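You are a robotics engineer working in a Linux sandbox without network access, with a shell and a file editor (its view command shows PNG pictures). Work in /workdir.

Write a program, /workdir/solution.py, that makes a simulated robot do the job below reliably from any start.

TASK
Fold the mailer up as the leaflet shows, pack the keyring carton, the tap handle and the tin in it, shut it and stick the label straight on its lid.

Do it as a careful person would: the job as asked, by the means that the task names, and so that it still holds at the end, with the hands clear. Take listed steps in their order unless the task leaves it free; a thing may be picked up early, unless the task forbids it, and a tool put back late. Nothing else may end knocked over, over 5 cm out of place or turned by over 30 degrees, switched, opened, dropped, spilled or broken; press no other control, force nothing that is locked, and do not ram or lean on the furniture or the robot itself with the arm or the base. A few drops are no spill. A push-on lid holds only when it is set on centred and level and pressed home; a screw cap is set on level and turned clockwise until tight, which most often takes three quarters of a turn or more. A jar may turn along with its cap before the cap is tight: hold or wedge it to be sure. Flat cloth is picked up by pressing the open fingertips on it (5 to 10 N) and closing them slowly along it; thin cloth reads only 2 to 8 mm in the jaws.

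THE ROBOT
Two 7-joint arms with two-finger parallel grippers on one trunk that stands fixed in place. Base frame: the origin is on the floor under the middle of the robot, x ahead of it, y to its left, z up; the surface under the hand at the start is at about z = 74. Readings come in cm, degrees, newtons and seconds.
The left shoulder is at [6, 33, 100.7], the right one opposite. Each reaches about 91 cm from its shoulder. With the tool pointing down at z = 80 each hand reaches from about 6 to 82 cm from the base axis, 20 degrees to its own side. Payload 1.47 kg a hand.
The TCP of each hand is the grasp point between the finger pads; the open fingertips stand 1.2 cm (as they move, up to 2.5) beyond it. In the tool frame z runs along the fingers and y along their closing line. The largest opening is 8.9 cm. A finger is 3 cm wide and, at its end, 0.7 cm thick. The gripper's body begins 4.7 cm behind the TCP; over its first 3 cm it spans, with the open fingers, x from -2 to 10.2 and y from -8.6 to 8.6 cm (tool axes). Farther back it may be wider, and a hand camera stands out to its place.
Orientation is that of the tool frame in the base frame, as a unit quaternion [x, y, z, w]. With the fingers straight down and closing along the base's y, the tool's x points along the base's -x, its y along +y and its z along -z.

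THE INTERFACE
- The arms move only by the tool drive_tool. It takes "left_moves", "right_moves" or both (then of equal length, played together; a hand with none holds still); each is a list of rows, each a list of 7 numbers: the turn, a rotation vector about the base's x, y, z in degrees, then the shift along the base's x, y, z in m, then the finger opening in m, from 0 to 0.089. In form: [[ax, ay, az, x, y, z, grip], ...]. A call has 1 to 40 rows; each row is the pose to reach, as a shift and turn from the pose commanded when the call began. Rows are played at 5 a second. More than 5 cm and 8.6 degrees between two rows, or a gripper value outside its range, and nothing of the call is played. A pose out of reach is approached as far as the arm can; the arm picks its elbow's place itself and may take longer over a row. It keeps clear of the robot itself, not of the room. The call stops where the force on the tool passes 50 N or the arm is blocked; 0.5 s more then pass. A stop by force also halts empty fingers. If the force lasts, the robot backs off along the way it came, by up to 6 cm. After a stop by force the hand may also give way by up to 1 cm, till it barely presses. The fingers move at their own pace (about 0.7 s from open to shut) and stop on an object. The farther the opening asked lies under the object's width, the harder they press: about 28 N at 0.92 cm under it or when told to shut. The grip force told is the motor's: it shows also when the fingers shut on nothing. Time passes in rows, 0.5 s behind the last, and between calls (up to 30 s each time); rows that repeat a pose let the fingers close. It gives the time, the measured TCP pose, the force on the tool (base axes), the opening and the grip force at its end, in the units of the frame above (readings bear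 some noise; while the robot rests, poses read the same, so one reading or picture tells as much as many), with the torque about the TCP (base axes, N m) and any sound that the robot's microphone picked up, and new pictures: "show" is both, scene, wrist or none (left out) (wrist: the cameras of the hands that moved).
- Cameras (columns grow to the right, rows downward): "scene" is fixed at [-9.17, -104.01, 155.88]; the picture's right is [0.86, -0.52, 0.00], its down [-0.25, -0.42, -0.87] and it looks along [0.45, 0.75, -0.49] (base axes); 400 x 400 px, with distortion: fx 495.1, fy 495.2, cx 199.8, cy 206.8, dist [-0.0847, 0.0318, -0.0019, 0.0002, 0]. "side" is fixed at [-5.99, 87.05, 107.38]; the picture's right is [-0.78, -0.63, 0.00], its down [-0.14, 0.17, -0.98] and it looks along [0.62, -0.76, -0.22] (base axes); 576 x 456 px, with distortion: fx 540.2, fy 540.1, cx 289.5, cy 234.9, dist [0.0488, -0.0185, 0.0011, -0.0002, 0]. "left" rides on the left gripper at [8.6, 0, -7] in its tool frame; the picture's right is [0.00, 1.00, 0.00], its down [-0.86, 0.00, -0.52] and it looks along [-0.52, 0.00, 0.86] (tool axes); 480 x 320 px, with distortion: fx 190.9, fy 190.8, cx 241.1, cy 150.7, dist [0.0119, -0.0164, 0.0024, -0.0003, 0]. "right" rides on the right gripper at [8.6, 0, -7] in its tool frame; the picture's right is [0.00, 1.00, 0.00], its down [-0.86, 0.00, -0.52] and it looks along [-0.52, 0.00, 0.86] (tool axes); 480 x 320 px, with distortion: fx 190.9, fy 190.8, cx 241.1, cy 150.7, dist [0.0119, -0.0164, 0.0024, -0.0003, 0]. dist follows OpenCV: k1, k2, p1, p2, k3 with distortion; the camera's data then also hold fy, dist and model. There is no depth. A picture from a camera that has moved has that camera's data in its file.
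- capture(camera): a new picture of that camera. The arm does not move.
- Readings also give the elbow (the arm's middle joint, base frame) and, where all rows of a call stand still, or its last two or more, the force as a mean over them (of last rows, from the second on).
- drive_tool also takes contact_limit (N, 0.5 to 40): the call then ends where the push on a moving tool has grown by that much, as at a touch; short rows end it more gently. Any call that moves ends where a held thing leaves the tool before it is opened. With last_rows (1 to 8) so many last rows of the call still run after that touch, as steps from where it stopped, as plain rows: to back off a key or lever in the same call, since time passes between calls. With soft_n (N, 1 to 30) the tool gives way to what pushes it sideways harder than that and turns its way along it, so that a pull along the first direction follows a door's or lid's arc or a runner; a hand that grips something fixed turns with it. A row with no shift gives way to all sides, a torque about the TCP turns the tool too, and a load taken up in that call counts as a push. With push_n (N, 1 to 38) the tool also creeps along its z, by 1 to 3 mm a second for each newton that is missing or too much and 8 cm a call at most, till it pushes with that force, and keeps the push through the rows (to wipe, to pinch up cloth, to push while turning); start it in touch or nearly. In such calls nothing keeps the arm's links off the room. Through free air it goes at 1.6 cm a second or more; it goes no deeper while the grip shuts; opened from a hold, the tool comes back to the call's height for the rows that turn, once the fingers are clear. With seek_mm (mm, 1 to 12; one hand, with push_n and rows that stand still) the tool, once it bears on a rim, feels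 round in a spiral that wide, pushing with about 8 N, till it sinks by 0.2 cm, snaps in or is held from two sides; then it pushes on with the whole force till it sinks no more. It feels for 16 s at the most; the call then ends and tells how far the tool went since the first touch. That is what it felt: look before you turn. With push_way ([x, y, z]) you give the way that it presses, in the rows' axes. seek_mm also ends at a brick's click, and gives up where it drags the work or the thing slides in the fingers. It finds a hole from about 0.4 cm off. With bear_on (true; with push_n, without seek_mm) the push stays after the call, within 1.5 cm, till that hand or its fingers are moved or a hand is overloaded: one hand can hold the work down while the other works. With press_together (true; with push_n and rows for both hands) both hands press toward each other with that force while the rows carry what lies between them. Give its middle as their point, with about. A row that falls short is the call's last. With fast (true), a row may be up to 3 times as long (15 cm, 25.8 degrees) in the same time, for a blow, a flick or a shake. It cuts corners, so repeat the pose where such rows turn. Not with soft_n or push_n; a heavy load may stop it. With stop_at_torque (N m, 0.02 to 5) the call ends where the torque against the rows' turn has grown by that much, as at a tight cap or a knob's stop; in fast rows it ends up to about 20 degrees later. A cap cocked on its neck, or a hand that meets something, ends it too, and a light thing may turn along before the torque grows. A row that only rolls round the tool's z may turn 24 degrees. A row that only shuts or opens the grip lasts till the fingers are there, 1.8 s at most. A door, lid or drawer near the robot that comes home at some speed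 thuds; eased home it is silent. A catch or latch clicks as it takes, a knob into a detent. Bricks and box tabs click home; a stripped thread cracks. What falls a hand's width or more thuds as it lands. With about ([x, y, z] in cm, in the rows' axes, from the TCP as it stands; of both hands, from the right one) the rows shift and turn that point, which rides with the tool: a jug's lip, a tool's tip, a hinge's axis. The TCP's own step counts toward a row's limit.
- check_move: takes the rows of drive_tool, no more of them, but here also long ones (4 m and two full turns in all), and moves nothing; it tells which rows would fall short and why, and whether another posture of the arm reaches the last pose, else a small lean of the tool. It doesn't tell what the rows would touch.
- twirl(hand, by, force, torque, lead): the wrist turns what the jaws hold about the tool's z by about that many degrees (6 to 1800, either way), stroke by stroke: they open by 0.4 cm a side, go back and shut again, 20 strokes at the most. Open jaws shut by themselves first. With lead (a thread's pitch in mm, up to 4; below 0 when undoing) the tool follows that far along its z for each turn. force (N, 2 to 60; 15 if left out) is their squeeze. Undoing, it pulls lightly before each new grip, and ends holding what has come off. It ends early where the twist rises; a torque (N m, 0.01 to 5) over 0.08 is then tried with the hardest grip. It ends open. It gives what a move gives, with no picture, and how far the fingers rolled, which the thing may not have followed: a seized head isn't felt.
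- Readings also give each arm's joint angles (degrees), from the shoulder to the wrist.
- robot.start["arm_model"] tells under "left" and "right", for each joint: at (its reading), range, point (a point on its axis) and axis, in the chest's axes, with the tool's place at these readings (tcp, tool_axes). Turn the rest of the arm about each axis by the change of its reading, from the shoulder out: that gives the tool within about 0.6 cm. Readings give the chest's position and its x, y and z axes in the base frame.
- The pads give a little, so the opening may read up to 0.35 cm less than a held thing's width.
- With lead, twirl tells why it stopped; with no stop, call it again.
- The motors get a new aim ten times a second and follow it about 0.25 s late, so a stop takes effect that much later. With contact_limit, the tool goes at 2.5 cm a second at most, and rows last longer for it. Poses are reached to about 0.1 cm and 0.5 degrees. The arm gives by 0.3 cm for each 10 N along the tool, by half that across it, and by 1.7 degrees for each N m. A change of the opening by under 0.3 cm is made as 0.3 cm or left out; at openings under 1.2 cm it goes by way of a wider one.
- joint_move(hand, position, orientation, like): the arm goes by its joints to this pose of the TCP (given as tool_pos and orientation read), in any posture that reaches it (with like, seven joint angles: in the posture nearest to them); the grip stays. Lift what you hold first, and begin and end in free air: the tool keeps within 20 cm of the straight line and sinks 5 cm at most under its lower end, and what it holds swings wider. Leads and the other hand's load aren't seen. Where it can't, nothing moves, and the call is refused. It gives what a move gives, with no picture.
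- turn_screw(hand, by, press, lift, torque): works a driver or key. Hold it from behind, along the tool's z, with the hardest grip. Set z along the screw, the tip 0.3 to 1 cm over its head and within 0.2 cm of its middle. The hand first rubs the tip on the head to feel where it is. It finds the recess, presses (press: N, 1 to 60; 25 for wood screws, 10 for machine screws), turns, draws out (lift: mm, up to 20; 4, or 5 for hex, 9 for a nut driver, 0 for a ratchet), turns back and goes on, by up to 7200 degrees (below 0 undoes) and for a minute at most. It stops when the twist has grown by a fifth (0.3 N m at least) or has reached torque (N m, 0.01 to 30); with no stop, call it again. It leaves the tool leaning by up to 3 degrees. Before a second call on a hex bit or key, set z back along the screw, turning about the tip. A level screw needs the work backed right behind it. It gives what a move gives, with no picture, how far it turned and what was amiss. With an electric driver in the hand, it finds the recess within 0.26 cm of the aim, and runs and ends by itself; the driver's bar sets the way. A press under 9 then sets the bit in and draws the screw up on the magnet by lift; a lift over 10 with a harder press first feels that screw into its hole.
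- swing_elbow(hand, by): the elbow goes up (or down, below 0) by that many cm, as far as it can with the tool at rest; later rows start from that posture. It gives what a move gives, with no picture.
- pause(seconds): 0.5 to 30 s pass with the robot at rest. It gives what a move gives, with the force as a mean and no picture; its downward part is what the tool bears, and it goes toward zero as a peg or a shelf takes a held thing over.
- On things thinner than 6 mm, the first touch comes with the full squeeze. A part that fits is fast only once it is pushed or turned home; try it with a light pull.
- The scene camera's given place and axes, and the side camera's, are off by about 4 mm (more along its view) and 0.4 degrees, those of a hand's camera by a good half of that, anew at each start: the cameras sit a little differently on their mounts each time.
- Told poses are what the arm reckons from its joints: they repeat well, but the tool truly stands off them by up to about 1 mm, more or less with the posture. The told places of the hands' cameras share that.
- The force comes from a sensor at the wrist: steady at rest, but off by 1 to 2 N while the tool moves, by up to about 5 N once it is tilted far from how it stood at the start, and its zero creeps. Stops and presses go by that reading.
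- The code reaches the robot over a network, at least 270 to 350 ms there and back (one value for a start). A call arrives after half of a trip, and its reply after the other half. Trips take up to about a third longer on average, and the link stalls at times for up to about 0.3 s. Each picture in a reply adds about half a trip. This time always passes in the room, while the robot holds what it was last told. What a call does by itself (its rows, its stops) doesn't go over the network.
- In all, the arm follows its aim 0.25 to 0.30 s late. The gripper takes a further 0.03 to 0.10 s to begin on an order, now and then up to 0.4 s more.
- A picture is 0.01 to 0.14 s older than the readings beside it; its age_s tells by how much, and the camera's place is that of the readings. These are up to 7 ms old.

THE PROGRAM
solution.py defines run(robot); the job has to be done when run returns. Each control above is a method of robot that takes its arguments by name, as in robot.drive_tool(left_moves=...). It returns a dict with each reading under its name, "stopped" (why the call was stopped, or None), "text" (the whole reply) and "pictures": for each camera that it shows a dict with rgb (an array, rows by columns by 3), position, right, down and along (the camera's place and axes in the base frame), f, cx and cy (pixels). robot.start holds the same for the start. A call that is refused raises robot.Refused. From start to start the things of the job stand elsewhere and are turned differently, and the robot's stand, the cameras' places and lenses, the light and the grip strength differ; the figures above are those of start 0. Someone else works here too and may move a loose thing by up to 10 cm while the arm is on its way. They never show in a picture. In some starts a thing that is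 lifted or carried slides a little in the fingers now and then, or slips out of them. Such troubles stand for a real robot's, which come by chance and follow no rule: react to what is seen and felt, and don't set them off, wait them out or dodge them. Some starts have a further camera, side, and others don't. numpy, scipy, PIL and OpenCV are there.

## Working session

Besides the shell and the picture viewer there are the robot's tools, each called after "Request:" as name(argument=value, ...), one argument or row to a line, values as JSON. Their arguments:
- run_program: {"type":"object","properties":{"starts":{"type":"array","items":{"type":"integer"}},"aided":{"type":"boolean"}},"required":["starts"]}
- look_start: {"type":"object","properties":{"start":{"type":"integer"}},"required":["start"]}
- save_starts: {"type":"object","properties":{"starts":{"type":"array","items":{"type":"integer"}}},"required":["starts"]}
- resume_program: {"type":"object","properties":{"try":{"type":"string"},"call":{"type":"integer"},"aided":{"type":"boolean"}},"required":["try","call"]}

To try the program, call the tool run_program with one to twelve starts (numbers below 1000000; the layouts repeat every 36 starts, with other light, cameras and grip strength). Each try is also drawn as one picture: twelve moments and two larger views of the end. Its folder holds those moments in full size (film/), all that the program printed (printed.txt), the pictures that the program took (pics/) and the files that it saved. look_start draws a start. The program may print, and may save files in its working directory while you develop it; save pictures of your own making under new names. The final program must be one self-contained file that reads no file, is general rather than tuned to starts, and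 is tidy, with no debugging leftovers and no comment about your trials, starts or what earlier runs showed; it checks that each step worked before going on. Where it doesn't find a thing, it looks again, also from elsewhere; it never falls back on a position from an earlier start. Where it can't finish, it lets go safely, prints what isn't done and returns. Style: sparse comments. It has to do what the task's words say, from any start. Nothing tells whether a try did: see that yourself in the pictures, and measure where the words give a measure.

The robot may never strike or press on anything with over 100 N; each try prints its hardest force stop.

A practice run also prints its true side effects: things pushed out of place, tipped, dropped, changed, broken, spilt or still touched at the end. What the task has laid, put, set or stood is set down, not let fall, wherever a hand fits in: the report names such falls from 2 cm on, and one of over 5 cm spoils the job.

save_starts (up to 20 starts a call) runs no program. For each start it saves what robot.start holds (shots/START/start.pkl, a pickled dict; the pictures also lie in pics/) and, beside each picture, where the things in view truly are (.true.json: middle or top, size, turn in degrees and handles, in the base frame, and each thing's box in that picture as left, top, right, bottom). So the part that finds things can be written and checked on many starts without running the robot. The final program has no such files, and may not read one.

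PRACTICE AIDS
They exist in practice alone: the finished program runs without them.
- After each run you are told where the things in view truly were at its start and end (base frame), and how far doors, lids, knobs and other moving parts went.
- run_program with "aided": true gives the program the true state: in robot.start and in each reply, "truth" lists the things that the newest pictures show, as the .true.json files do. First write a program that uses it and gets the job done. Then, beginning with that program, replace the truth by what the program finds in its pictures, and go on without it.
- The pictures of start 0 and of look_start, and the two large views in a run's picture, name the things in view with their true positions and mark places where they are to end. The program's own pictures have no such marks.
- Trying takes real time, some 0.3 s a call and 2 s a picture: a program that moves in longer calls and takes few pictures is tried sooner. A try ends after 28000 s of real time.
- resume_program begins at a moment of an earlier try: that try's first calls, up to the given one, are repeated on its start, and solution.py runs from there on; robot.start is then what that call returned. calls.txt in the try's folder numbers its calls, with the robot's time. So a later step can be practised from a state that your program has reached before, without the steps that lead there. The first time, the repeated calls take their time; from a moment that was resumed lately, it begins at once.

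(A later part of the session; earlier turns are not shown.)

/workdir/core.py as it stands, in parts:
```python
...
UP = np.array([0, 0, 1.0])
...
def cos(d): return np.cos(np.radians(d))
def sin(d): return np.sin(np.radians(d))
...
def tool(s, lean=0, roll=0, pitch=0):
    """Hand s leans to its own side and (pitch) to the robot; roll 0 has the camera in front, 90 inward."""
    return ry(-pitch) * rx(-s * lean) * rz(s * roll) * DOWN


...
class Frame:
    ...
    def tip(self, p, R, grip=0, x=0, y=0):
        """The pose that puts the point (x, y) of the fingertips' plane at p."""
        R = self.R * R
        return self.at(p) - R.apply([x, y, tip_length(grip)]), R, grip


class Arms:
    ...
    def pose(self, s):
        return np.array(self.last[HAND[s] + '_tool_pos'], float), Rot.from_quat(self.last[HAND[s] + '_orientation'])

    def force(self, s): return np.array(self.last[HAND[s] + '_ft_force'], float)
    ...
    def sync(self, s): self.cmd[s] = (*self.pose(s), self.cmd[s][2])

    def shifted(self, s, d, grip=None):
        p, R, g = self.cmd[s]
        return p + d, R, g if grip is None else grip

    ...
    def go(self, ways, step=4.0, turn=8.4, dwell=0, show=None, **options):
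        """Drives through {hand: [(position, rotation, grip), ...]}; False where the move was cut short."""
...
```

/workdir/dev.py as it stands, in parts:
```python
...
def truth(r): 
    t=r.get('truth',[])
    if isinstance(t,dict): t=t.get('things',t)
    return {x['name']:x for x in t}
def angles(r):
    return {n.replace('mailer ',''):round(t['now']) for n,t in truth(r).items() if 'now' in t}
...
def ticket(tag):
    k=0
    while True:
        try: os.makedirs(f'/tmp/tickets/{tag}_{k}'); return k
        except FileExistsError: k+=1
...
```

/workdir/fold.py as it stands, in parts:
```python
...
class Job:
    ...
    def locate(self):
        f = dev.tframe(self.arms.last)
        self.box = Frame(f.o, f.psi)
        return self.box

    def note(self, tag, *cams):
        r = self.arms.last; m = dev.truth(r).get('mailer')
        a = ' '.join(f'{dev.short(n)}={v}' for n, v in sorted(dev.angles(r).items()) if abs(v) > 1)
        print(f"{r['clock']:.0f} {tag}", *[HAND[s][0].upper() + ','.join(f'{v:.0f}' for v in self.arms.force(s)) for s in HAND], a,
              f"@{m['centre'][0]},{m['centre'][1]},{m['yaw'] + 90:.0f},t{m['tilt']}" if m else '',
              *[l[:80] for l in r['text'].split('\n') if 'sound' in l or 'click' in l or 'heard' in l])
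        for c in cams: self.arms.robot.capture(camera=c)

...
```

Request:
run_program(
  starts=[0],
  aided=true,
)

```text
start 0: the program ran to its end; ended at 80 s after 33 calls; force stops 0; side effects: none; picture: runs/016_start0/film.png
truly, at the start (base frame, cm): mailer middle [41.9, -0.4, 74.1], turned -100.0 degrees; keyring carton middle [64.9, 17.5, 74.8], turned 1.0 degrees; mailer inside top [42.3, -0.4, 74.3], turned -100.0 degrees; tap handle middle [52.5, 32.3, 74.9], turned 118.0 degrees; tin middle [35.6, 27.1, 74.9], turned 21.0 degrees; label middle [54.5, -34.6, 81.6], turned -61.0 degrees; mailer right outer wall middle [39.7, -12.9, 74.1], turned to -0.0 degrees (shut 90.0, open 0.0); mailer left inner wall middle [45.3, 19.5, 74.1], turned to -0.0 degrees (shut 90.0, open 0.0); mailer right front ear middle [31.7, -10.0, 74.1], turned to -0.0 degrees (shut 90.0, open 0.0); mailer right wall top middle [39.0, -16.6, 74.1], turned to -0.0 degrees (shut 90.0, open 0.0); mailer right inner wall middle [38.4, -20.2, 74.1], turned to -0.0 degrees (shut 90.0, open 0.0); mailer left wall top middle [44.7, 15.9, 74.1], turned to -0.0 degrees (shut 90.0, open 0.0); mailer right back ear middle [48.2, -12.9, 74.1], turned to 0.0 degrees (shut 90.0, open 0.0); mailer front wall middle [33.5, 1.1, 74.1], turned to 0.0 degrees (shut 90.0, open 0.0); mailer back wall middle [50.3, -1.8, 74.1], turned to -0.0 degrees (shut 90.0, open 0.0); mailer left outer wall middle [44.1, 12.2, 74.1], turned to -0.0 degrees (shut 90.0, open 0.0)
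truly, at the end (base frame, cm): mailer middle [42.6, -0.4, 74.2], turned -98.0 degrees; keyring carton middle [64.9, 17.5, 74.8], turned 1.0 degrees; mailer inside top [43.0, -0.4, 74.3], turned -98.0 degrees; tap handle middle [52.5, 32.3, 74.9], turned 118.0 degrees; tin middle [35.6, 27.1, 74.9], turned 21.0 degrees; label middle [54.5, -34.6, 81.6], turned -61.0 degrees; mailer left inner wall middle [45.5, 19.5, 74.2], turned to -0.0 degrees (shut 90.0, open 0.0); mailer left wall top middle [45.0, 15.9, 74.2], turned to 1.2 degrees (shut 90.0, open 0.0); mailer right inner wall middle [39.6, -20.3, 74.2], turned to 0.0 degrees (shut 90.0, open 0.0); mailer left outer wall middle [44.4, 12.2, 74.2], turned to -0.0 degrees (shut 90.0, open 0.0); mailer right wall top middle [40.2, -16.7, 74.2], turned to -0.0 degrees (shut 90.0, open 0.0); mailer right outer wall middle [40.7, -13.0, 74.2], turned to 0.0 degrees (shut 90.0, open 0.0); mailer left front ear middle [35.9, 12.0, 74.2], turned to 1.2 degrees (shut 90.0, open 0.0); mailer left back ear middle [52.5, 9.6, 74.2], turned to 1.3 degrees (shut 90.0, open 0.0); mailer right back ear middle [49.2, -12.7, 74.2], turned to -0.0 degrees (shut 90.0, open 0.0); mailer right front ear middle [32.6, -10.3, 74.2], turned to -0.0 degrees (shut 90.0, open 0.0)
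truly, parts that move: mailer right outer wall turns from 90 (shut) to 0 (open) degrees: -0 at the start, -0 to -0 on the way, 0 at the end; mailer left inner wall turns from 90 (shut) to 0 (open) degrees: -0 at the start, -0 to -0 on the way, -0 at the end; mailer right front ear turns from 90 (shut) to 0 (open) degrees: -0 at the start, -0 to -0 on the way, -0 at the end; mailer right wall top turns from 90 (shut) to 0 (open) degrees: -0 at the start, -0 to -0 on the way, -0 at the end; mailer right inner wall turns from 90 (shut) to 0 (open) degrees: -0 at the start, -0 to -0 on the way, 0 at the end; mailer left wall top turns from 90 (shut) to 0 (open) degrees: -0 at the start, -0 to 1.8 on the way, 1.2 at the end; mailer right back ear turns from 90 (shut) to 0 (open) degrees: 0 at the start, 0 to 0 on the way, -0 at the end; mailer front wall turns from 90 (shut) to 0 (open) degrees: 0 at the start, 0 to 0.1 on the way, 0.1 at the end
6 held L-6,0,27 R0,0,0  @41.9,-0.4,-10,t0
11 edge 0.04 L-5,0,27 R6,-4,0  @41.8,-0.4,-10,t0
14 pried 2.16 L-5,0,27 R0,-0,-0 LWT=2 @41.8,-0.4,-10,t0
18 BW 90 L-5,0,27 R0,0,-0 LWT=2 @41.8,-0.4,-10,t0
21 BW 135 L-5,0,27 R0,-0,0 LWT=2 @41.8,-0.4,-10,t0
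24 BW 150 L-5,0,28 R0,0,0 LWT=2 @41.8,-0.4,-10,t0
29 BW free L-6,1,28 R0,0,-0 LWT=2 @41.8,-0.4,-10,t0
38 edge 0.26 L-4,0,27 R-6,-0,2 LWT=2 @42.1,-0.4,-9,t0
40 pried 1.17 L-3,-0,26 R0,0,0 LWT=2 @42.6,-0.4,-8,t0
47 FW 150 L-3,-0,26 R0,0,0 LWT=2 @42.6,-0.4,-8,t0
50 FW free L-2,-0,26 R-0,0,0 LWT=2 @42.6,-0.4,-8,t0
59 ear 90 L-3,-0,26 R0,-0,0 LWT=2 @42.6,-0.4,-8,t0
62 ear 170 L-3,-0,26 R0,0,-0 LWT=2 @42.6,-0.4,-8,t0
66 ear free L-3,-0,26 R0,0,0 LWT=2 @42.6,-0.4,-8,t0
72 ear 90 L-3,-0,26 R0,0,0 LWT=2 @42.6,-0.4,-8,t0
74 ear 170 L-3,0,26 R0,0,0 LWT=2 @42.6,-0.4,-8,t0
78 ear free L-3,0,26 R0,0,0 LWT=2 @42.6,-0.4,-8,t0
CUT stopped in row 3 (left hand): the held thing left the tool; the commanded pose is now the measured one []
79 end L0,-0,-0 R0,-0,0  @42.6,-0.4,-8,t0
```

```bash
cd /workdir
cat > solution.py <<'E'
import sys; sys.path.insert(0,'/workdir')
from fold import *
def state(J,way):
    r=J.arms.last; a=dev.angles(r); T=dev.truth(r); f=J.arms.force(-1)
    return f"N{-f@way:.1f} z{f[2]:.1f} A{sum(v for n,v in a.items() if 'left' not in n)}"
def trial(J,name,start,way,R,g,x,y,L,N,mode,h,n,kappa=1.0,top=2.2):
    A=J.arms; B=J.locate(); s=-1
    start, way = np.array([*start, 0.0]), np.array([*way, 0.0])
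    def at(d, h): return B.tip(start + way * d + UP * h, R, g, x, y)
    A.go({s: [at(-0.8, 3), at(-0.8, 0.5), at(-0.8, 0.5), at(-0.8, h)]})
    w = B.R.apply(way)
    A.go({s: [A.cmd[s]]}, dwell=7, push_n=N, push_way=w.tolist()); out=[state(J,w)]
    opt=dict(push_n=N,push_way=w.tolist()) if mode=='push' else {}
    p0=A.pose(s)[0]
    A.go({s:[A.shifted(s,w*(kappa*(L-np.sqrt(L*L-z*z)))+UP*z) for z in np.linspace(0,top,n+1)[1:]]},**opt); out.append(state(J,w)+f' d{(A.pose(s)[0]-p0)@w:.2f}')
    A.go({s:[A.cmd[s]]},dwell=8); out.append(state(J,w))
    A.go({s:[A.shifted(s,-w*1.5)]},dwell=1); A.sync(s)
    print(name,N,mode,h,n,kappa,'|',' | '.join(out),np.round(J.locate().o[:2]-B.o[:2],1))
def run(robot):
    J=Job(robot); A=J.arms; B=J.box; k=dev.ticket('p3')
    u,v=[(1,0),(1,0),(-1,-2),(0,-2)][k]
    def at(h): return B.tip([u, v, h], tool(1, 45, 90), 4, x=-1.5)
    A.go({1:[at(12)],-1:[B.tip([[-16,-5,12],[-18,-5,12],[21,-12,12],[0,-26,12]][k],tool(-1),0)]})
    A.go({1:[at(1),at(-1.3)]},dwell=1); J.note('held')
    V=[(8,'push',-0.05,5),(8,'pos',-0.05,5),(5,'pos',-0.05,5),(8,'pos',0.05,5),(8,'pos',-0.05,2),(12,'pos',-0.05,5)]
    if k==0:
        for x in V: trial(J,'FWn',(-11.98,-3),(1,0),tool(-1),0,-1.5,0,6.83,*x)
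    if k==1:
        for x in V: trial(J,'FWp',(-11.98,-3),(1,0),tool(-1,0,90,8),3,0,-1.5,6.83,*x)
    if k==2:
        for x in V: trial(J,'wing',(20.3,-10.3),(-cos(18),sin(18)),tool(-1,0,18),0,1.5,0,13,*x)
    if k==3:
        for x in V[:3]: trial(J,'siden',(-2.8,-23.4),(0,1),tool(-1,0,90),0,1.5,0,10,*x)
        for x in V[:3]: trial(J,'sidep',(-2.8,-23.4),(0,1),tool(-1,8),3,0,-1.5,10,*x)
E
```

```text
(no output)
```

Request:
run_program(
  starts=[0,36,72,108],
  aided=true,
)

```text
start 0: the program ran to its end; ended at 64 s after 32 calls; force stops 1, the hardest at 50 N; side effects: so box is still touched; picture: runs/017_start0/film.png
truly, at the start (base frame, cm): mailer middle [41.9, -0.4, 74.1], turned -100.0 degrees; keyring carton middle [64.9, 17.5, 74.8], turned 1.0 degrees; mailer inside top [42.3, -0.4, 74.3], turned -100.0 degrees; tap handle middle [52.5, 32.3, 74.9], turned 118.0 degrees; tin middle [35.6, 27.1, 74.9], turned 21.0 degrees; label middle [54.5, -34.6, 81.6], turned -61.0 degrees; mailer right outer wall middle [39.7, -12.9, 74.1], turned to -0.0 degrees (shut 90.0, open 0.0); mailer left inner wall middle [45.3, 19.5, 74.1], turned to -0.0 degrees (shut 90.0, open 0.0); mailer right front ear middle [31.7, -10.0, 74.1], turned to -0.0 degrees (shut 90.0, open 0.0); mailer right wall top middle [39.0, -16.6, 74.1], turned to -0.0 degrees (shut 90.0, open 0.0); mailer right inner wall middle [38.4, -20.2, 74.1], turned to -0.0 degrees (shut 90.0, open 0.0); mailer left wall top middle [44.7, 15.9, 74.1], turned to -0.0 degrees (shut 90.0, open 0.0); mailer right back ear middle [48.2, -12.9, 74.1], turned to 0.0 degrees (shut 90.0, open 0.0); mailer front wall middle [33.5, 1.1, 74.1], turned to 0.0 degrees (shut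 90.0, open 0.0); mailer back wall middle [50.3, -1.8, 74.1], turned to -0.0 degrees (shut 90.0, open 0.0); mailer left outer wall middle [44.1, 12.2, 74.1], turned to -0.0 degrees (shut 90.0, open 0.0)
truly, at the end (base frame, cm): mailer middle [45.4, -0.7, 74.1], turned -94.0 degrees; keyring carton middle [64.9, 17.5, 74.8], turned 1.0 degrees; mailer inside top [45.7, -0.7, 74.3], turned -94.0 degrees; tap handle middle [52.5, 32.3, 74.9], turned 118.0 degrees; tin middle [35.6, 27.1, 74.9], turned 21.0 degrees; label middle [54.5, -34.6, 81.6], turned -61.0 degrees; mailer front wall middle [36.9, 0.0, 74.2], turned to 0.7 degrees (shut 90.0, open 0.0); mailer back wall middle [53.9, -1.3, 74.1], turned to 0.0 degrees (shut 90.0, open 0.0); mailer right front ear middle [36.1, -11.3, 74.2], turned to 0.1 degrees (shut 90.0, open 0.0); mailer left outer wall middle [46.3, 12.0, 74.2], turned to 0.0 degrees (shut 90.0, open 0.0); mailer left front ear middle [37.8, 11.2, 74.2], turned to 0.0 degrees (shut 90.0, open 0.0); mailer right outer wall middle [44.4, -13.4, 74.1], turned to 0.0 degrees (shut 90.0, open 0.0); mailer left back ear middle [54.6, 9.9, 74.2], turned to 0.0 degrees (shut 90.0, open 0.0); mailer right back ear middle [52.9, -12.5, 74.2], turned to 0.1 degrees (shut 90.0, open 0.0); mailer left wall top middle [46.6, 15.8, 74.2], turned to -0.0 degrees (shut 90.0, open 0.0); mailer right wall top middle [44.1, -17.1, 74.2], turned to 0.0 degrees (shut 90.0, open 0.0)
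truly, parts that move: mailer right outer wall turns from 90 (shut) to 0 (open) degrees: -0 at the start, -0 to 0.1 on the way, 0 at the end; mailer left inner wall turns from 90 (shut) to 0 (open) degrees: -0 at the start, -0 to -0 on the way, -0 at the end; mailer right front ear turns from 90 (shut) to 0 (open) degrees: -0 at the start, -0 to 0.1 on the way, 0.1 at the end; mailer right wall top turns from 90 (shut) to 0 (open) degrees: -0 at the start, -0 to -0 on the way, 0 at the end; mailer right inner wall turns from 90 (shut) to 0 (open) degrees: -0 at the start, -0 to -0 on the way, -0 at the end; mailer left wall top turns from 90 (shut) to 0 (open) degrees: -0 at the start, -0 to -0 on the way, -0 at the end; mailer right back ear turns from 90 (shut) to 0 (open) degrees: 0 at the start, 0 to 0.1 on the way, 0.1 at the end; mailer front wall turns from 90 (shut) to 0 (open) degrees: 0 at the start, 0 to 1 on the way, 0.7 at the end
5 held L-6,5,33 R0,0,0  @42.0,-0.5,-10,t0
FWn 8 push -0.05 5 1.0 | N7.8 z2.6 A0 | N0.1 z-0.2 A0 d0.71 | N0.0 z-0.2 A0 [0.2 0. ]
CUT stopped in row 5 (left hand): the force on the tool passed its limit at 50 N (the readings are from after the stop); the commanded pose is now the measured one []
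FWn 8 pos -0.05 5 1.0 | N8.6 z4.7 A0 | N-0.2 z0.1 A0 d0.35 | N0.0 z0.2 A0 [-0.1  0. ]
FWn 5 pos -0.05 5 1.0 | N3.1 z0.8 A0 | N0.2 z0.0 A1 d0.41 | N0.3 z0.2 A1 [ 0.3 -0.1]
FWn 8 pos 0.05 5 1.0 | N3.5 z1.2 A0 | N0.2 z-0.2 A1 d0.41 | N0.1 z-0.3 A1 [0.9 0. ]
FWn 8 pos -0.05 2 1.0 | N4.9 z4.7 A0 | N-0.0 z0.1 A1 d0.60 | N0.1 z0.0 A1 [ 0.5 -0.1]
FWn 12 pos -0.05 5 1.0 | N3.9 z1.1 A0 | N0.2 z-0.1 A1 d0.47 | N0.2 z-0.1 A1 [1.6 0. ]

start 36: the program ran to its end; ended at 65 s after 32 calls; force stops 0; side effects: so box is still touched; picture: runs/017_start36/film.png
truly, at the start (base frame, cm): mailer middle [41.9, -0.4, 74.1], turned -100.0 degrees; keyring carton middle [64.9, 17.5, 74.8], turned 1.0 degrees; mailer inside top [42.3, -0.4, 74.3], turned -100.0 degrees; tap handle middle [52.5, 32.3, 74.9], turned 118.0 degrees; tin middle [35.6, 27.1, 74.9], turned 21.0 degrees; label middle [54.5, -34.6, 81.6], turned -61.0 degrees; mailer left inner wall middle [45.3, 19.5, 74.1], turned to -0.0 degrees (shut 90.0, open 0.0); mailer left wall top middle [44.7, 15.9, 74.1], turned to -0.0 degrees (shut 90.0, open 0.0); mailer left outer wall middle [44.1, 12.2, 74.1], turned to -0.0 degrees (shut 90.0, open 0.0); mailer right outer wall middle [39.7, -12.9, 74.1], turned to -0.0 degrees (shut 90.0, open 0.0); mailer right wall top middle [39.0, -16.6, 74.1], turned to -0.0 degrees (shut 90.0, open 0.0); mailer right front ear middle [31.7, -10.0, 74.1], turned to -0.0 degrees (shut 90.0, open 0.0); mailer right inner wall middle [38.4, -20.2, 74.1], turned to -0.0 degrees (shut 90.0, open 0.0); mailer left front ear middle [35.5, 12.2, 74.1], turned to -0.0 degrees (shut 90.0, open 0.0); mailer right back ear middle [48.2, -12.9, 74.1], turned to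 0.0 degrees (shut 90.0, open 0.0); mailer left back ear middle [52.1, 9.3, 74.1], turned to 0.0 degrees (shut 90.0, open 0.0)
truly, at the end (base frame, cm): mailer middle [42.1, -0.6, 74.1], turned -100.0 degrees; keyring carton middle [64.9, 17.5, 74.8], turned 1.0 degrees; mailer inside top [42.5, -0.6, 74.3], turned -100.0 degrees; tap handle middle [52.5, 32.3, 74.9], turned 118.0 degrees; tin middle [35.6, 27.1, 74.9], turned 21.0 degrees; label middle [54.5, -34.6, 81.6], turned -61.0 degrees; mailer right lid wing middle [57.0, -13.9, 74.2], turned to 0.9 degrees (shut 90.0, open 0.0); mailer front wall middle [33.7, 0.9, 74.2], turned to 0.1 degrees (shut 90.0, open 0.0); mailer back wall middle [50.6, -2.0, 74.2], turned to 0.1 degrees (shut 90.0, open 0.0); mailer right outer wall middle [40.0, -13.1, 74.2], turned to 0.1 degrees (shut 90.0, open 0.0); mailer tuck flap middle [66.7, -4.7, 74.2], turned to 0.2 degrees (shut 90.0, open 0.0); mailer right front ear middle [31.9, -10.2, 74.2], turned to 0.1 degrees (shut 90.0, open 0.0); mailer lid middle [58.8, -3.4, 74.2], turned to -0.2 degrees (shut 90.0, open 0.0); mailer right back ear middle [48.5, -13.1, 74.2], turned to 0.0 degrees (shut 90.0, open 0.0); mailer left outer wall middle [44.3, 12.0, 74.2], turned to 0.1 degrees (shut 90.0, open 0.0); mailer left front ear middle [35.7, 12.0, 74.2], turned to 0.0 degrees (shut 90.0, open 0.0)
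truly, parts that move: mailer left inner wall turns from 90 (shut) to 0 (open) degrees: -0 at the start, -0 to -0 on the way, -0 at the end; mailer left wall top turns from 90 (shut) to 0 (open) degrees: -0 at the start, -0 to -0 on the way, -0 at the end; mailer left outer wall turns from 90 (shut) to 0 (open) degrees: -0 at the start, -0 to 0.1 on the way, 0.1 at the end; mailer right outer wall turns from 90 (shut) to 0 (open) degrees: -0 at the start, -0 to 0.1 on the way, 0.1 at the end; mailer right wall top turns from 90 (shut) to 0 (open) degrees: -0 at the start, -0 to -0 on the way, -0 at the end; mailer right front ear turns from 90 (shut) to 0 (open) degrees: -0 at the start, -0 to 0.1 on the way, 0.1 at the end; mailer right inner wall turns from 90 (shut) to 0 (open) degrees: -0 at the start, -0 to -0 on the way, -0 at the end; mailer left front ear turns from 90 (shut) to 0 (open) degrees: -0 at the start, -0 to -0 on the way, 0 at the end
6 held L-8,6,35 R-0,0,0  @42.1,-0.5,-10,t0
wing 8 push -0.05 5 1.0 | N8.0 z0.1 A0 | N-0.2 z-0.1 A1 d0.87 | N-0.0 z0.1 A1 [0. 0.]
wing 8 pos -0.05 5 1.0 | N8.3 z-0.1 A2 | N7.4 z0.0 A16 d0.19 | N7.5 z0.1 A16 [0. 0.]
wing 5 pos -0.05 5 1.0 | N5.6 z0.0 A2 | N4.4 z-0.3 A14 d0.16 | N4.4 z-0.3 A14 [0. 0.]
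wing 8 pos 0.05 5 1.0 | N7.6 z-0.1 A2 | N8.8 z0.7 A17 d0.22 | N8.5 z0.6 A17 [0. 0.]
wing 8 pos -0.05 2 1.0 | N8.4 z-0.3 A2 | N7.1 z0.2 A15 d0.20 | N7.0 z0.5 A15 [0. 0.]
wing 12 pos -0.05 5 1.0 | N12.0 z-0.1 A2 | N11.4 z0.9 A17 d0.26 | N11.4 z1.0 A17 [ 0.  -0.1]

start 72: the program ran to its end; ended at 70 s after 32 calls; force stops 0; side effects: so box is still touched; picture: runs/017_start72/film.png
truly, at the start (base frame, cm): mailer middle [41.9, -0.4, 74.1], turned -100.0 degrees; keyring carton middle [64.9, 17.5, 74.8], turned 1.0 degrees; mailer inside top [42.3, -0.4, 74.3], turned -100.0 degrees; tap handle middle [52.5, 32.3, 74.9], turned 118.0 degrees; tin middle [35.6, 27.1, 74.9], turned 21.0 degrees; label middle [54.5, -34.6, 81.6], turned -61.0 degrees; mailer right back ear middle [48.2, -12.9, 74.1], turned to 0.0 degrees (shut 90.0, open 0.0); mailer right outer wall middle [39.7, -12.9, 74.1], turned to -0.0 degrees (shut 90.0, open 0.0); mailer back wall middle [50.3, -1.8, 74.1], turned to -0.0 degrees (shut 90.0, open 0.0); mailer left inner wall middle [45.3, 19.5, 74.1], turned to -0.0 degrees (shut 90.0, open 0.0); mailer right wall top middle [39.0, -16.6, 74.1], turned to -0.0 degrees (shut 90.0, open 0.0); mailer right lid wing middle [56.7, -13.8, 74.1], turned to 0.0 degrees (shut 90.0, open 0.0); mailer left wall top middle [44.7, 15.9, 74.1], turned to -0.0 degrees (shut 90.0, open 0.0); mailer lid middle [58.6, -3.3, 74.1], turned to -0.0 degrees (shut 90.0, open 0.0); mailer right inner wall middle [38.4, -20.2, 74.1], turned to -0.0 degrees (shut 90.0, open 0.0); mailer right front ear middle [31.7, -10.0, 74.1], turned to -0.0 degrees (shut 90.0, open 0.0)
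truly, at the end (base frame, cm): mailer middle [42.2, -0.6, 74.1], turned -100.0 degrees; keyring carton middle [64.9, 17.5, 74.8], turned 1.0 degrees; mailer inside top [42.5, -0.6, 74.3], turned -100.0 degrees; tap handle middle [52.5, 32.3, 74.9], turned 118.0 degrees; tin middle [35.6, 27.1, 74.9], turned 21.0 degrees; label middle [54.5, -34.6, 81.6], turned -61.0 degrees; mailer right inner wall middle [38.8, -20.4, 74.2], turned to 0.5 degrees (shut 90.0, open 0.0); mailer back wall middle [50.6, -2.0, 74.1], turned to 0.0 degrees (shut 90.0, open 0.0); mailer right wall top middle [39.4, -16.8, 74.2], turned to 0.3 degrees (shut 90.0, open 0.0); mailer front wall middle [33.8, 0.9, 74.2], turned to 0.1 degrees (shut 90.0, open 0.0); mailer right outer wall middle [40.0, -13.1, 74.1], turned to 0.0 degrees (shut 90.0, open 0.0); mailer right back ear middle [48.6, -13.1, 74.2], turned to 0.0 degrees (shut 90.0, open 0.0); mailer right front ear middle [32.0, -10.3, 74.2], turned to 0.0 degrees (shut 90.0, open 0.0); mailer left outer wall middle [44.3, 12.0, 74.2], turned to 0.0 degrees (shut 90.0, open 0.0); mailer left back ear middle [52.3, 9.1, 74.2], turned to 0.0 degrees (shut 90.0, open 0.0); mailer left front ear middle [35.8, 12.0, 74.2], turned to 0.0 degrees (shut 90.0, open 0.0)
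truly, parts that move: mailer right back ear turns from 90 (shut) to 0 (open) degrees: 0 at the start, 0 to 0 on the way, 0 at the end; mailer right outer wall turns from 90 (shut) to 0 (open) degrees: -0 at the start, -0 to 3.1 on the way, 0 at the end; mailer back wall turns from 90 (shut) to 0 (open) degrees: -0 at the start, -0 to -0 on the way, 0 at the end; mailer left inner wall turns from 90 (shut) to 0 (open) degrees: -0 at the start, -0 to -0 on the way, -0 at the end; mailer right wall top turns from 90 (shut) to 0 (open) degrees: -0 at the start, -0 to 7.5 on the way, 0.3 at the end; mailer right lid wing turns from 90 (shut) to 0 (open) degrees: 0 at the start, 0 to 0 on the way, 0 at the end; mailer left wall top turns from 90 (shut) to 0 (open) degrees: -0 at the start, -0 to -0 on the way, -0 at the end; mailer lid turns from 90 (shut) to 0 (open) degrees: -0 at the start, -0 to -0 on the way, -0 at the end
6 held L-7,8,34 R-0,-0,0  @42.0,-0.5,-10,t0
siden 8 push -0.05 5 1.0 | N7.6 z1.2 A0 | N5.0 z0.5 A16 d0.24 | N4.9 z0.4 A16 [0. 0.]
siden 8 pos -0.05 5 1.0 | N5.2 z3.7 A0 | N5.6 z0.7 A15 d0.21 | N5.6 z0.7 A15 [0.1 0. ]
siden 5 pos -0.05 5 1.0 | N5.4 z1.4 A0 | N5.0 z0.4 A15 d0.19 | N5.2 z0.6 A15 [0. 0.]
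sidep 8 push -0.05 5 1.0 | N5.2 z8.4 A0 | N0.1 z0.0 A0 d1.39 | N0.0 z-0.1 A0 [0. 0.]
sidep 8 pos -0.05 5 1.0 | N6.7 z5.5 A0 | N5.3 z0.7 A17 d0.25 | N5.4 z0.7 A17 [0. 0.]
sidep 5 pos -0.05 5 1.0 | N3.7 z7.9 A0 | N0.3 z-0.1 A0 d0.39 | N0.1 z-0.1 A0 [ 0.1 -0.1]

start 108: the program ran to its end; ended at 66 s after 32 calls; force stops 1, the hardest at 50 N; side effects: so box is still touched; picture: runs/017_start108/film.png
truly, at the start (base frame, cm): mailer middle [41.9, -0.4, 74.1], turned -100.0 degrees; keyring carton middle [64.9, 17.5, 74.8], turned 1.0 degrees; mailer inside top [42.3, -0.4, 74.3], turned -100.0 degrees; tap handle middle [52.5, 32.3, 74.9], turned 118.0 degrees; tin middle [35.6, 27.1, 74.9], turned 21.0 degrees; label middle [54.5, -34.6, 81.6], turned -61.0 degrees; mailer right back ear middle [48.2, -12.9, 74.1], turned to 0.0 degrees (shut 90.0, open 0.0); mailer right outer wall middle [39.7, -12.9, 74.1], turned to -0.0 degrees (shut 90.0, open 0.0); mailer right wall top middle [39.0, -16.6, 74.1], turned to -0.0 degrees (shut 90.0, open 0.0); mailer right inner wall middle [38.4, -20.2, 74.1], turned to -0.0 degrees (shut 90.0, open 0.0); mailer right lid wing middle [56.7, -13.8, 74.1], turned to 0.0 degrees (shut 90.0, open 0.0); mailer back wall middle [50.3, -1.8, 74.1], turned to -0.0 degrees (shut 90.0, open 0.0); mailer right front ear middle [31.7, -10.0, 74.1], turned to -0.0 degrees (shut 90.0, open 0.0); mailer lid middle [58.6, -3.3, 74.1], turned to -0.0 degrees (shut 90.0, open 0.0); mailer front wall middle [33.5, 1.1, 74.1], turned to 0.0 degrees (shut 90.0, open 0.0); label feeder middle [59.9, -31.7, 77.7], turned -61.0 degrees
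truly, at the end (base frame, cm): mailer middle [44.7, -0.9, 74.1], turned -97.0 degrees; keyring carton middle [64.9, 17.5, 74.8], turned 1.0 degrees; mailer inside top [45.1, -1.0, 74.3], turned -97.0 degrees; tap handle middle [52.5, 32.3, 74.9], turned 118.0 degrees; tin middle [35.6, 27.1, 74.9], turned 21.0 degrees; label middle [54.5, -34.6, 81.6], turned -61.0 degrees; mailer front wall middle [36.2, 0.1, 74.2], turned to 1.2 degrees (shut 90.0, open 0.0); mailer right front ear middle [35.0, -11.1, 74.2], turned to 0.1 degrees (shut 90.0, open 0.0); mailer back wall middle [53.2, -2.0, 74.1], turned to -0.0 degrees (shut 90.0, open 0.0); mailer left outer wall middle [46.3, 11.7, 74.2], turned to 0.0 degrees (shut 90.0, open 0.0); mailer left front ear middle [37.8, 11.3, 74.2], turned to 0.0 degrees (shut 90.0, open 0.0); mailer right outer wall middle [43.1, -13.6, 74.1], turned to 0.0 degrees (shut 90.0, open 0.0); mailer left back ear middle [54.4, 9.2, 74.2], turned to 0.0 degrees (shut 90.0, open 0.0); mailer right back ear middle [51.6, -13.2, 74.2], turned to 0.2 degrees (shut 90.0, open 0.0); mailer left wall top middle [46.8, 15.4, 74.2], turned to 0.0 degrees (shut 90.0, open 0.0); mailer right wall top middle [42.7, -17.3, 74.2], turned to 0.0 degrees (shut 90.0, open 0.0)
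truly, parts that move: mailer right back ear turns from 90 (shut) to 0 (open) degrees: 0 at the start, 0 to 0.2 on the way, 0.2 at the end; mailer right outer wall turns from 90 (shut) to 0 (open) degrees: -0 at the start, -0 to 0.2 on the way, 0 at the end; mailer right wall top turns from 90 (shut) to 0 (open) degrees: -0 at the start, -0 to -0 on the way, 0 at the end; mailer right inner wall turns from 90 (shut) to 0 (open) degrees: -0 at the start, -0 to -0 on the way, -0 at the end; mailer right lid wing turns from 90 (shut) to 0 (open) degrees: 0 at the start, 0 to 0 on the way, 0 at the end; mailer back wall turns from 90 (shut) to 0 (open) degrees: -0 at the start, -0 to -0 on the way, -0 at the end; mailer right front ear turns from 90 (shut) to 0 (open) degrees: -0 at the start, -0 to 0.2 on the way, 0.1 at the end; mailer lid turns from 90 (shut) to 0 (open) degrees: -0 at the start, -0 to -0 on the way, 0 at the end
6 held L-8,5,37 R0,0,0  @42.0,-0.4,-10,t0
CUT stopped in row 2 (left hand): the force on the tool passed its limit at 50 N (the readings are from after the stop); the commanded pose is now the measured one []
FWp 8 push -0.05 5 1.0 | N7.0 z5.1 A0 | N-0.2 z0.2 A0 d0.10 | N-0.1 z0.2 A0 [ 0.2 -0.1]
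FWp 8 pos -0.05 5 1.0 | N3.7 z4.2 A0 | N-0.1 z0.2 A1 d0.53 | N-0.1 z0.2 A1 [ 0.3 -0.1]
FWp 5 pos -0.05 5 1.0 | N1.8 z3.2 A1 | N-0.1 z0.2 A1 d0.45 | N-0.2 z0.2 A1 [0. 0.]
FWp 8 pos 0.05 5 1.0 | N3.4 z0.9 A0 | N-0.0 z0.1 A1 d0.51 | N-0.0 z0.1 A1 [ 0.8 -0.1]
FWp 8 pos -0.05 2 1.0 | N4.7 z4.8 A1 | N-0.1 z0.4 A1 d0.51 | N-0.0 z0.2 A1 [ 0.4 -0.1]
FWp 12 pos -0.05 5 1.0 | N4.4 z4.8 A0 | N-0.2 z0.1 A1 d0.58 | N-0.1 z0.2 A1 [ 1.  -0.1]
```

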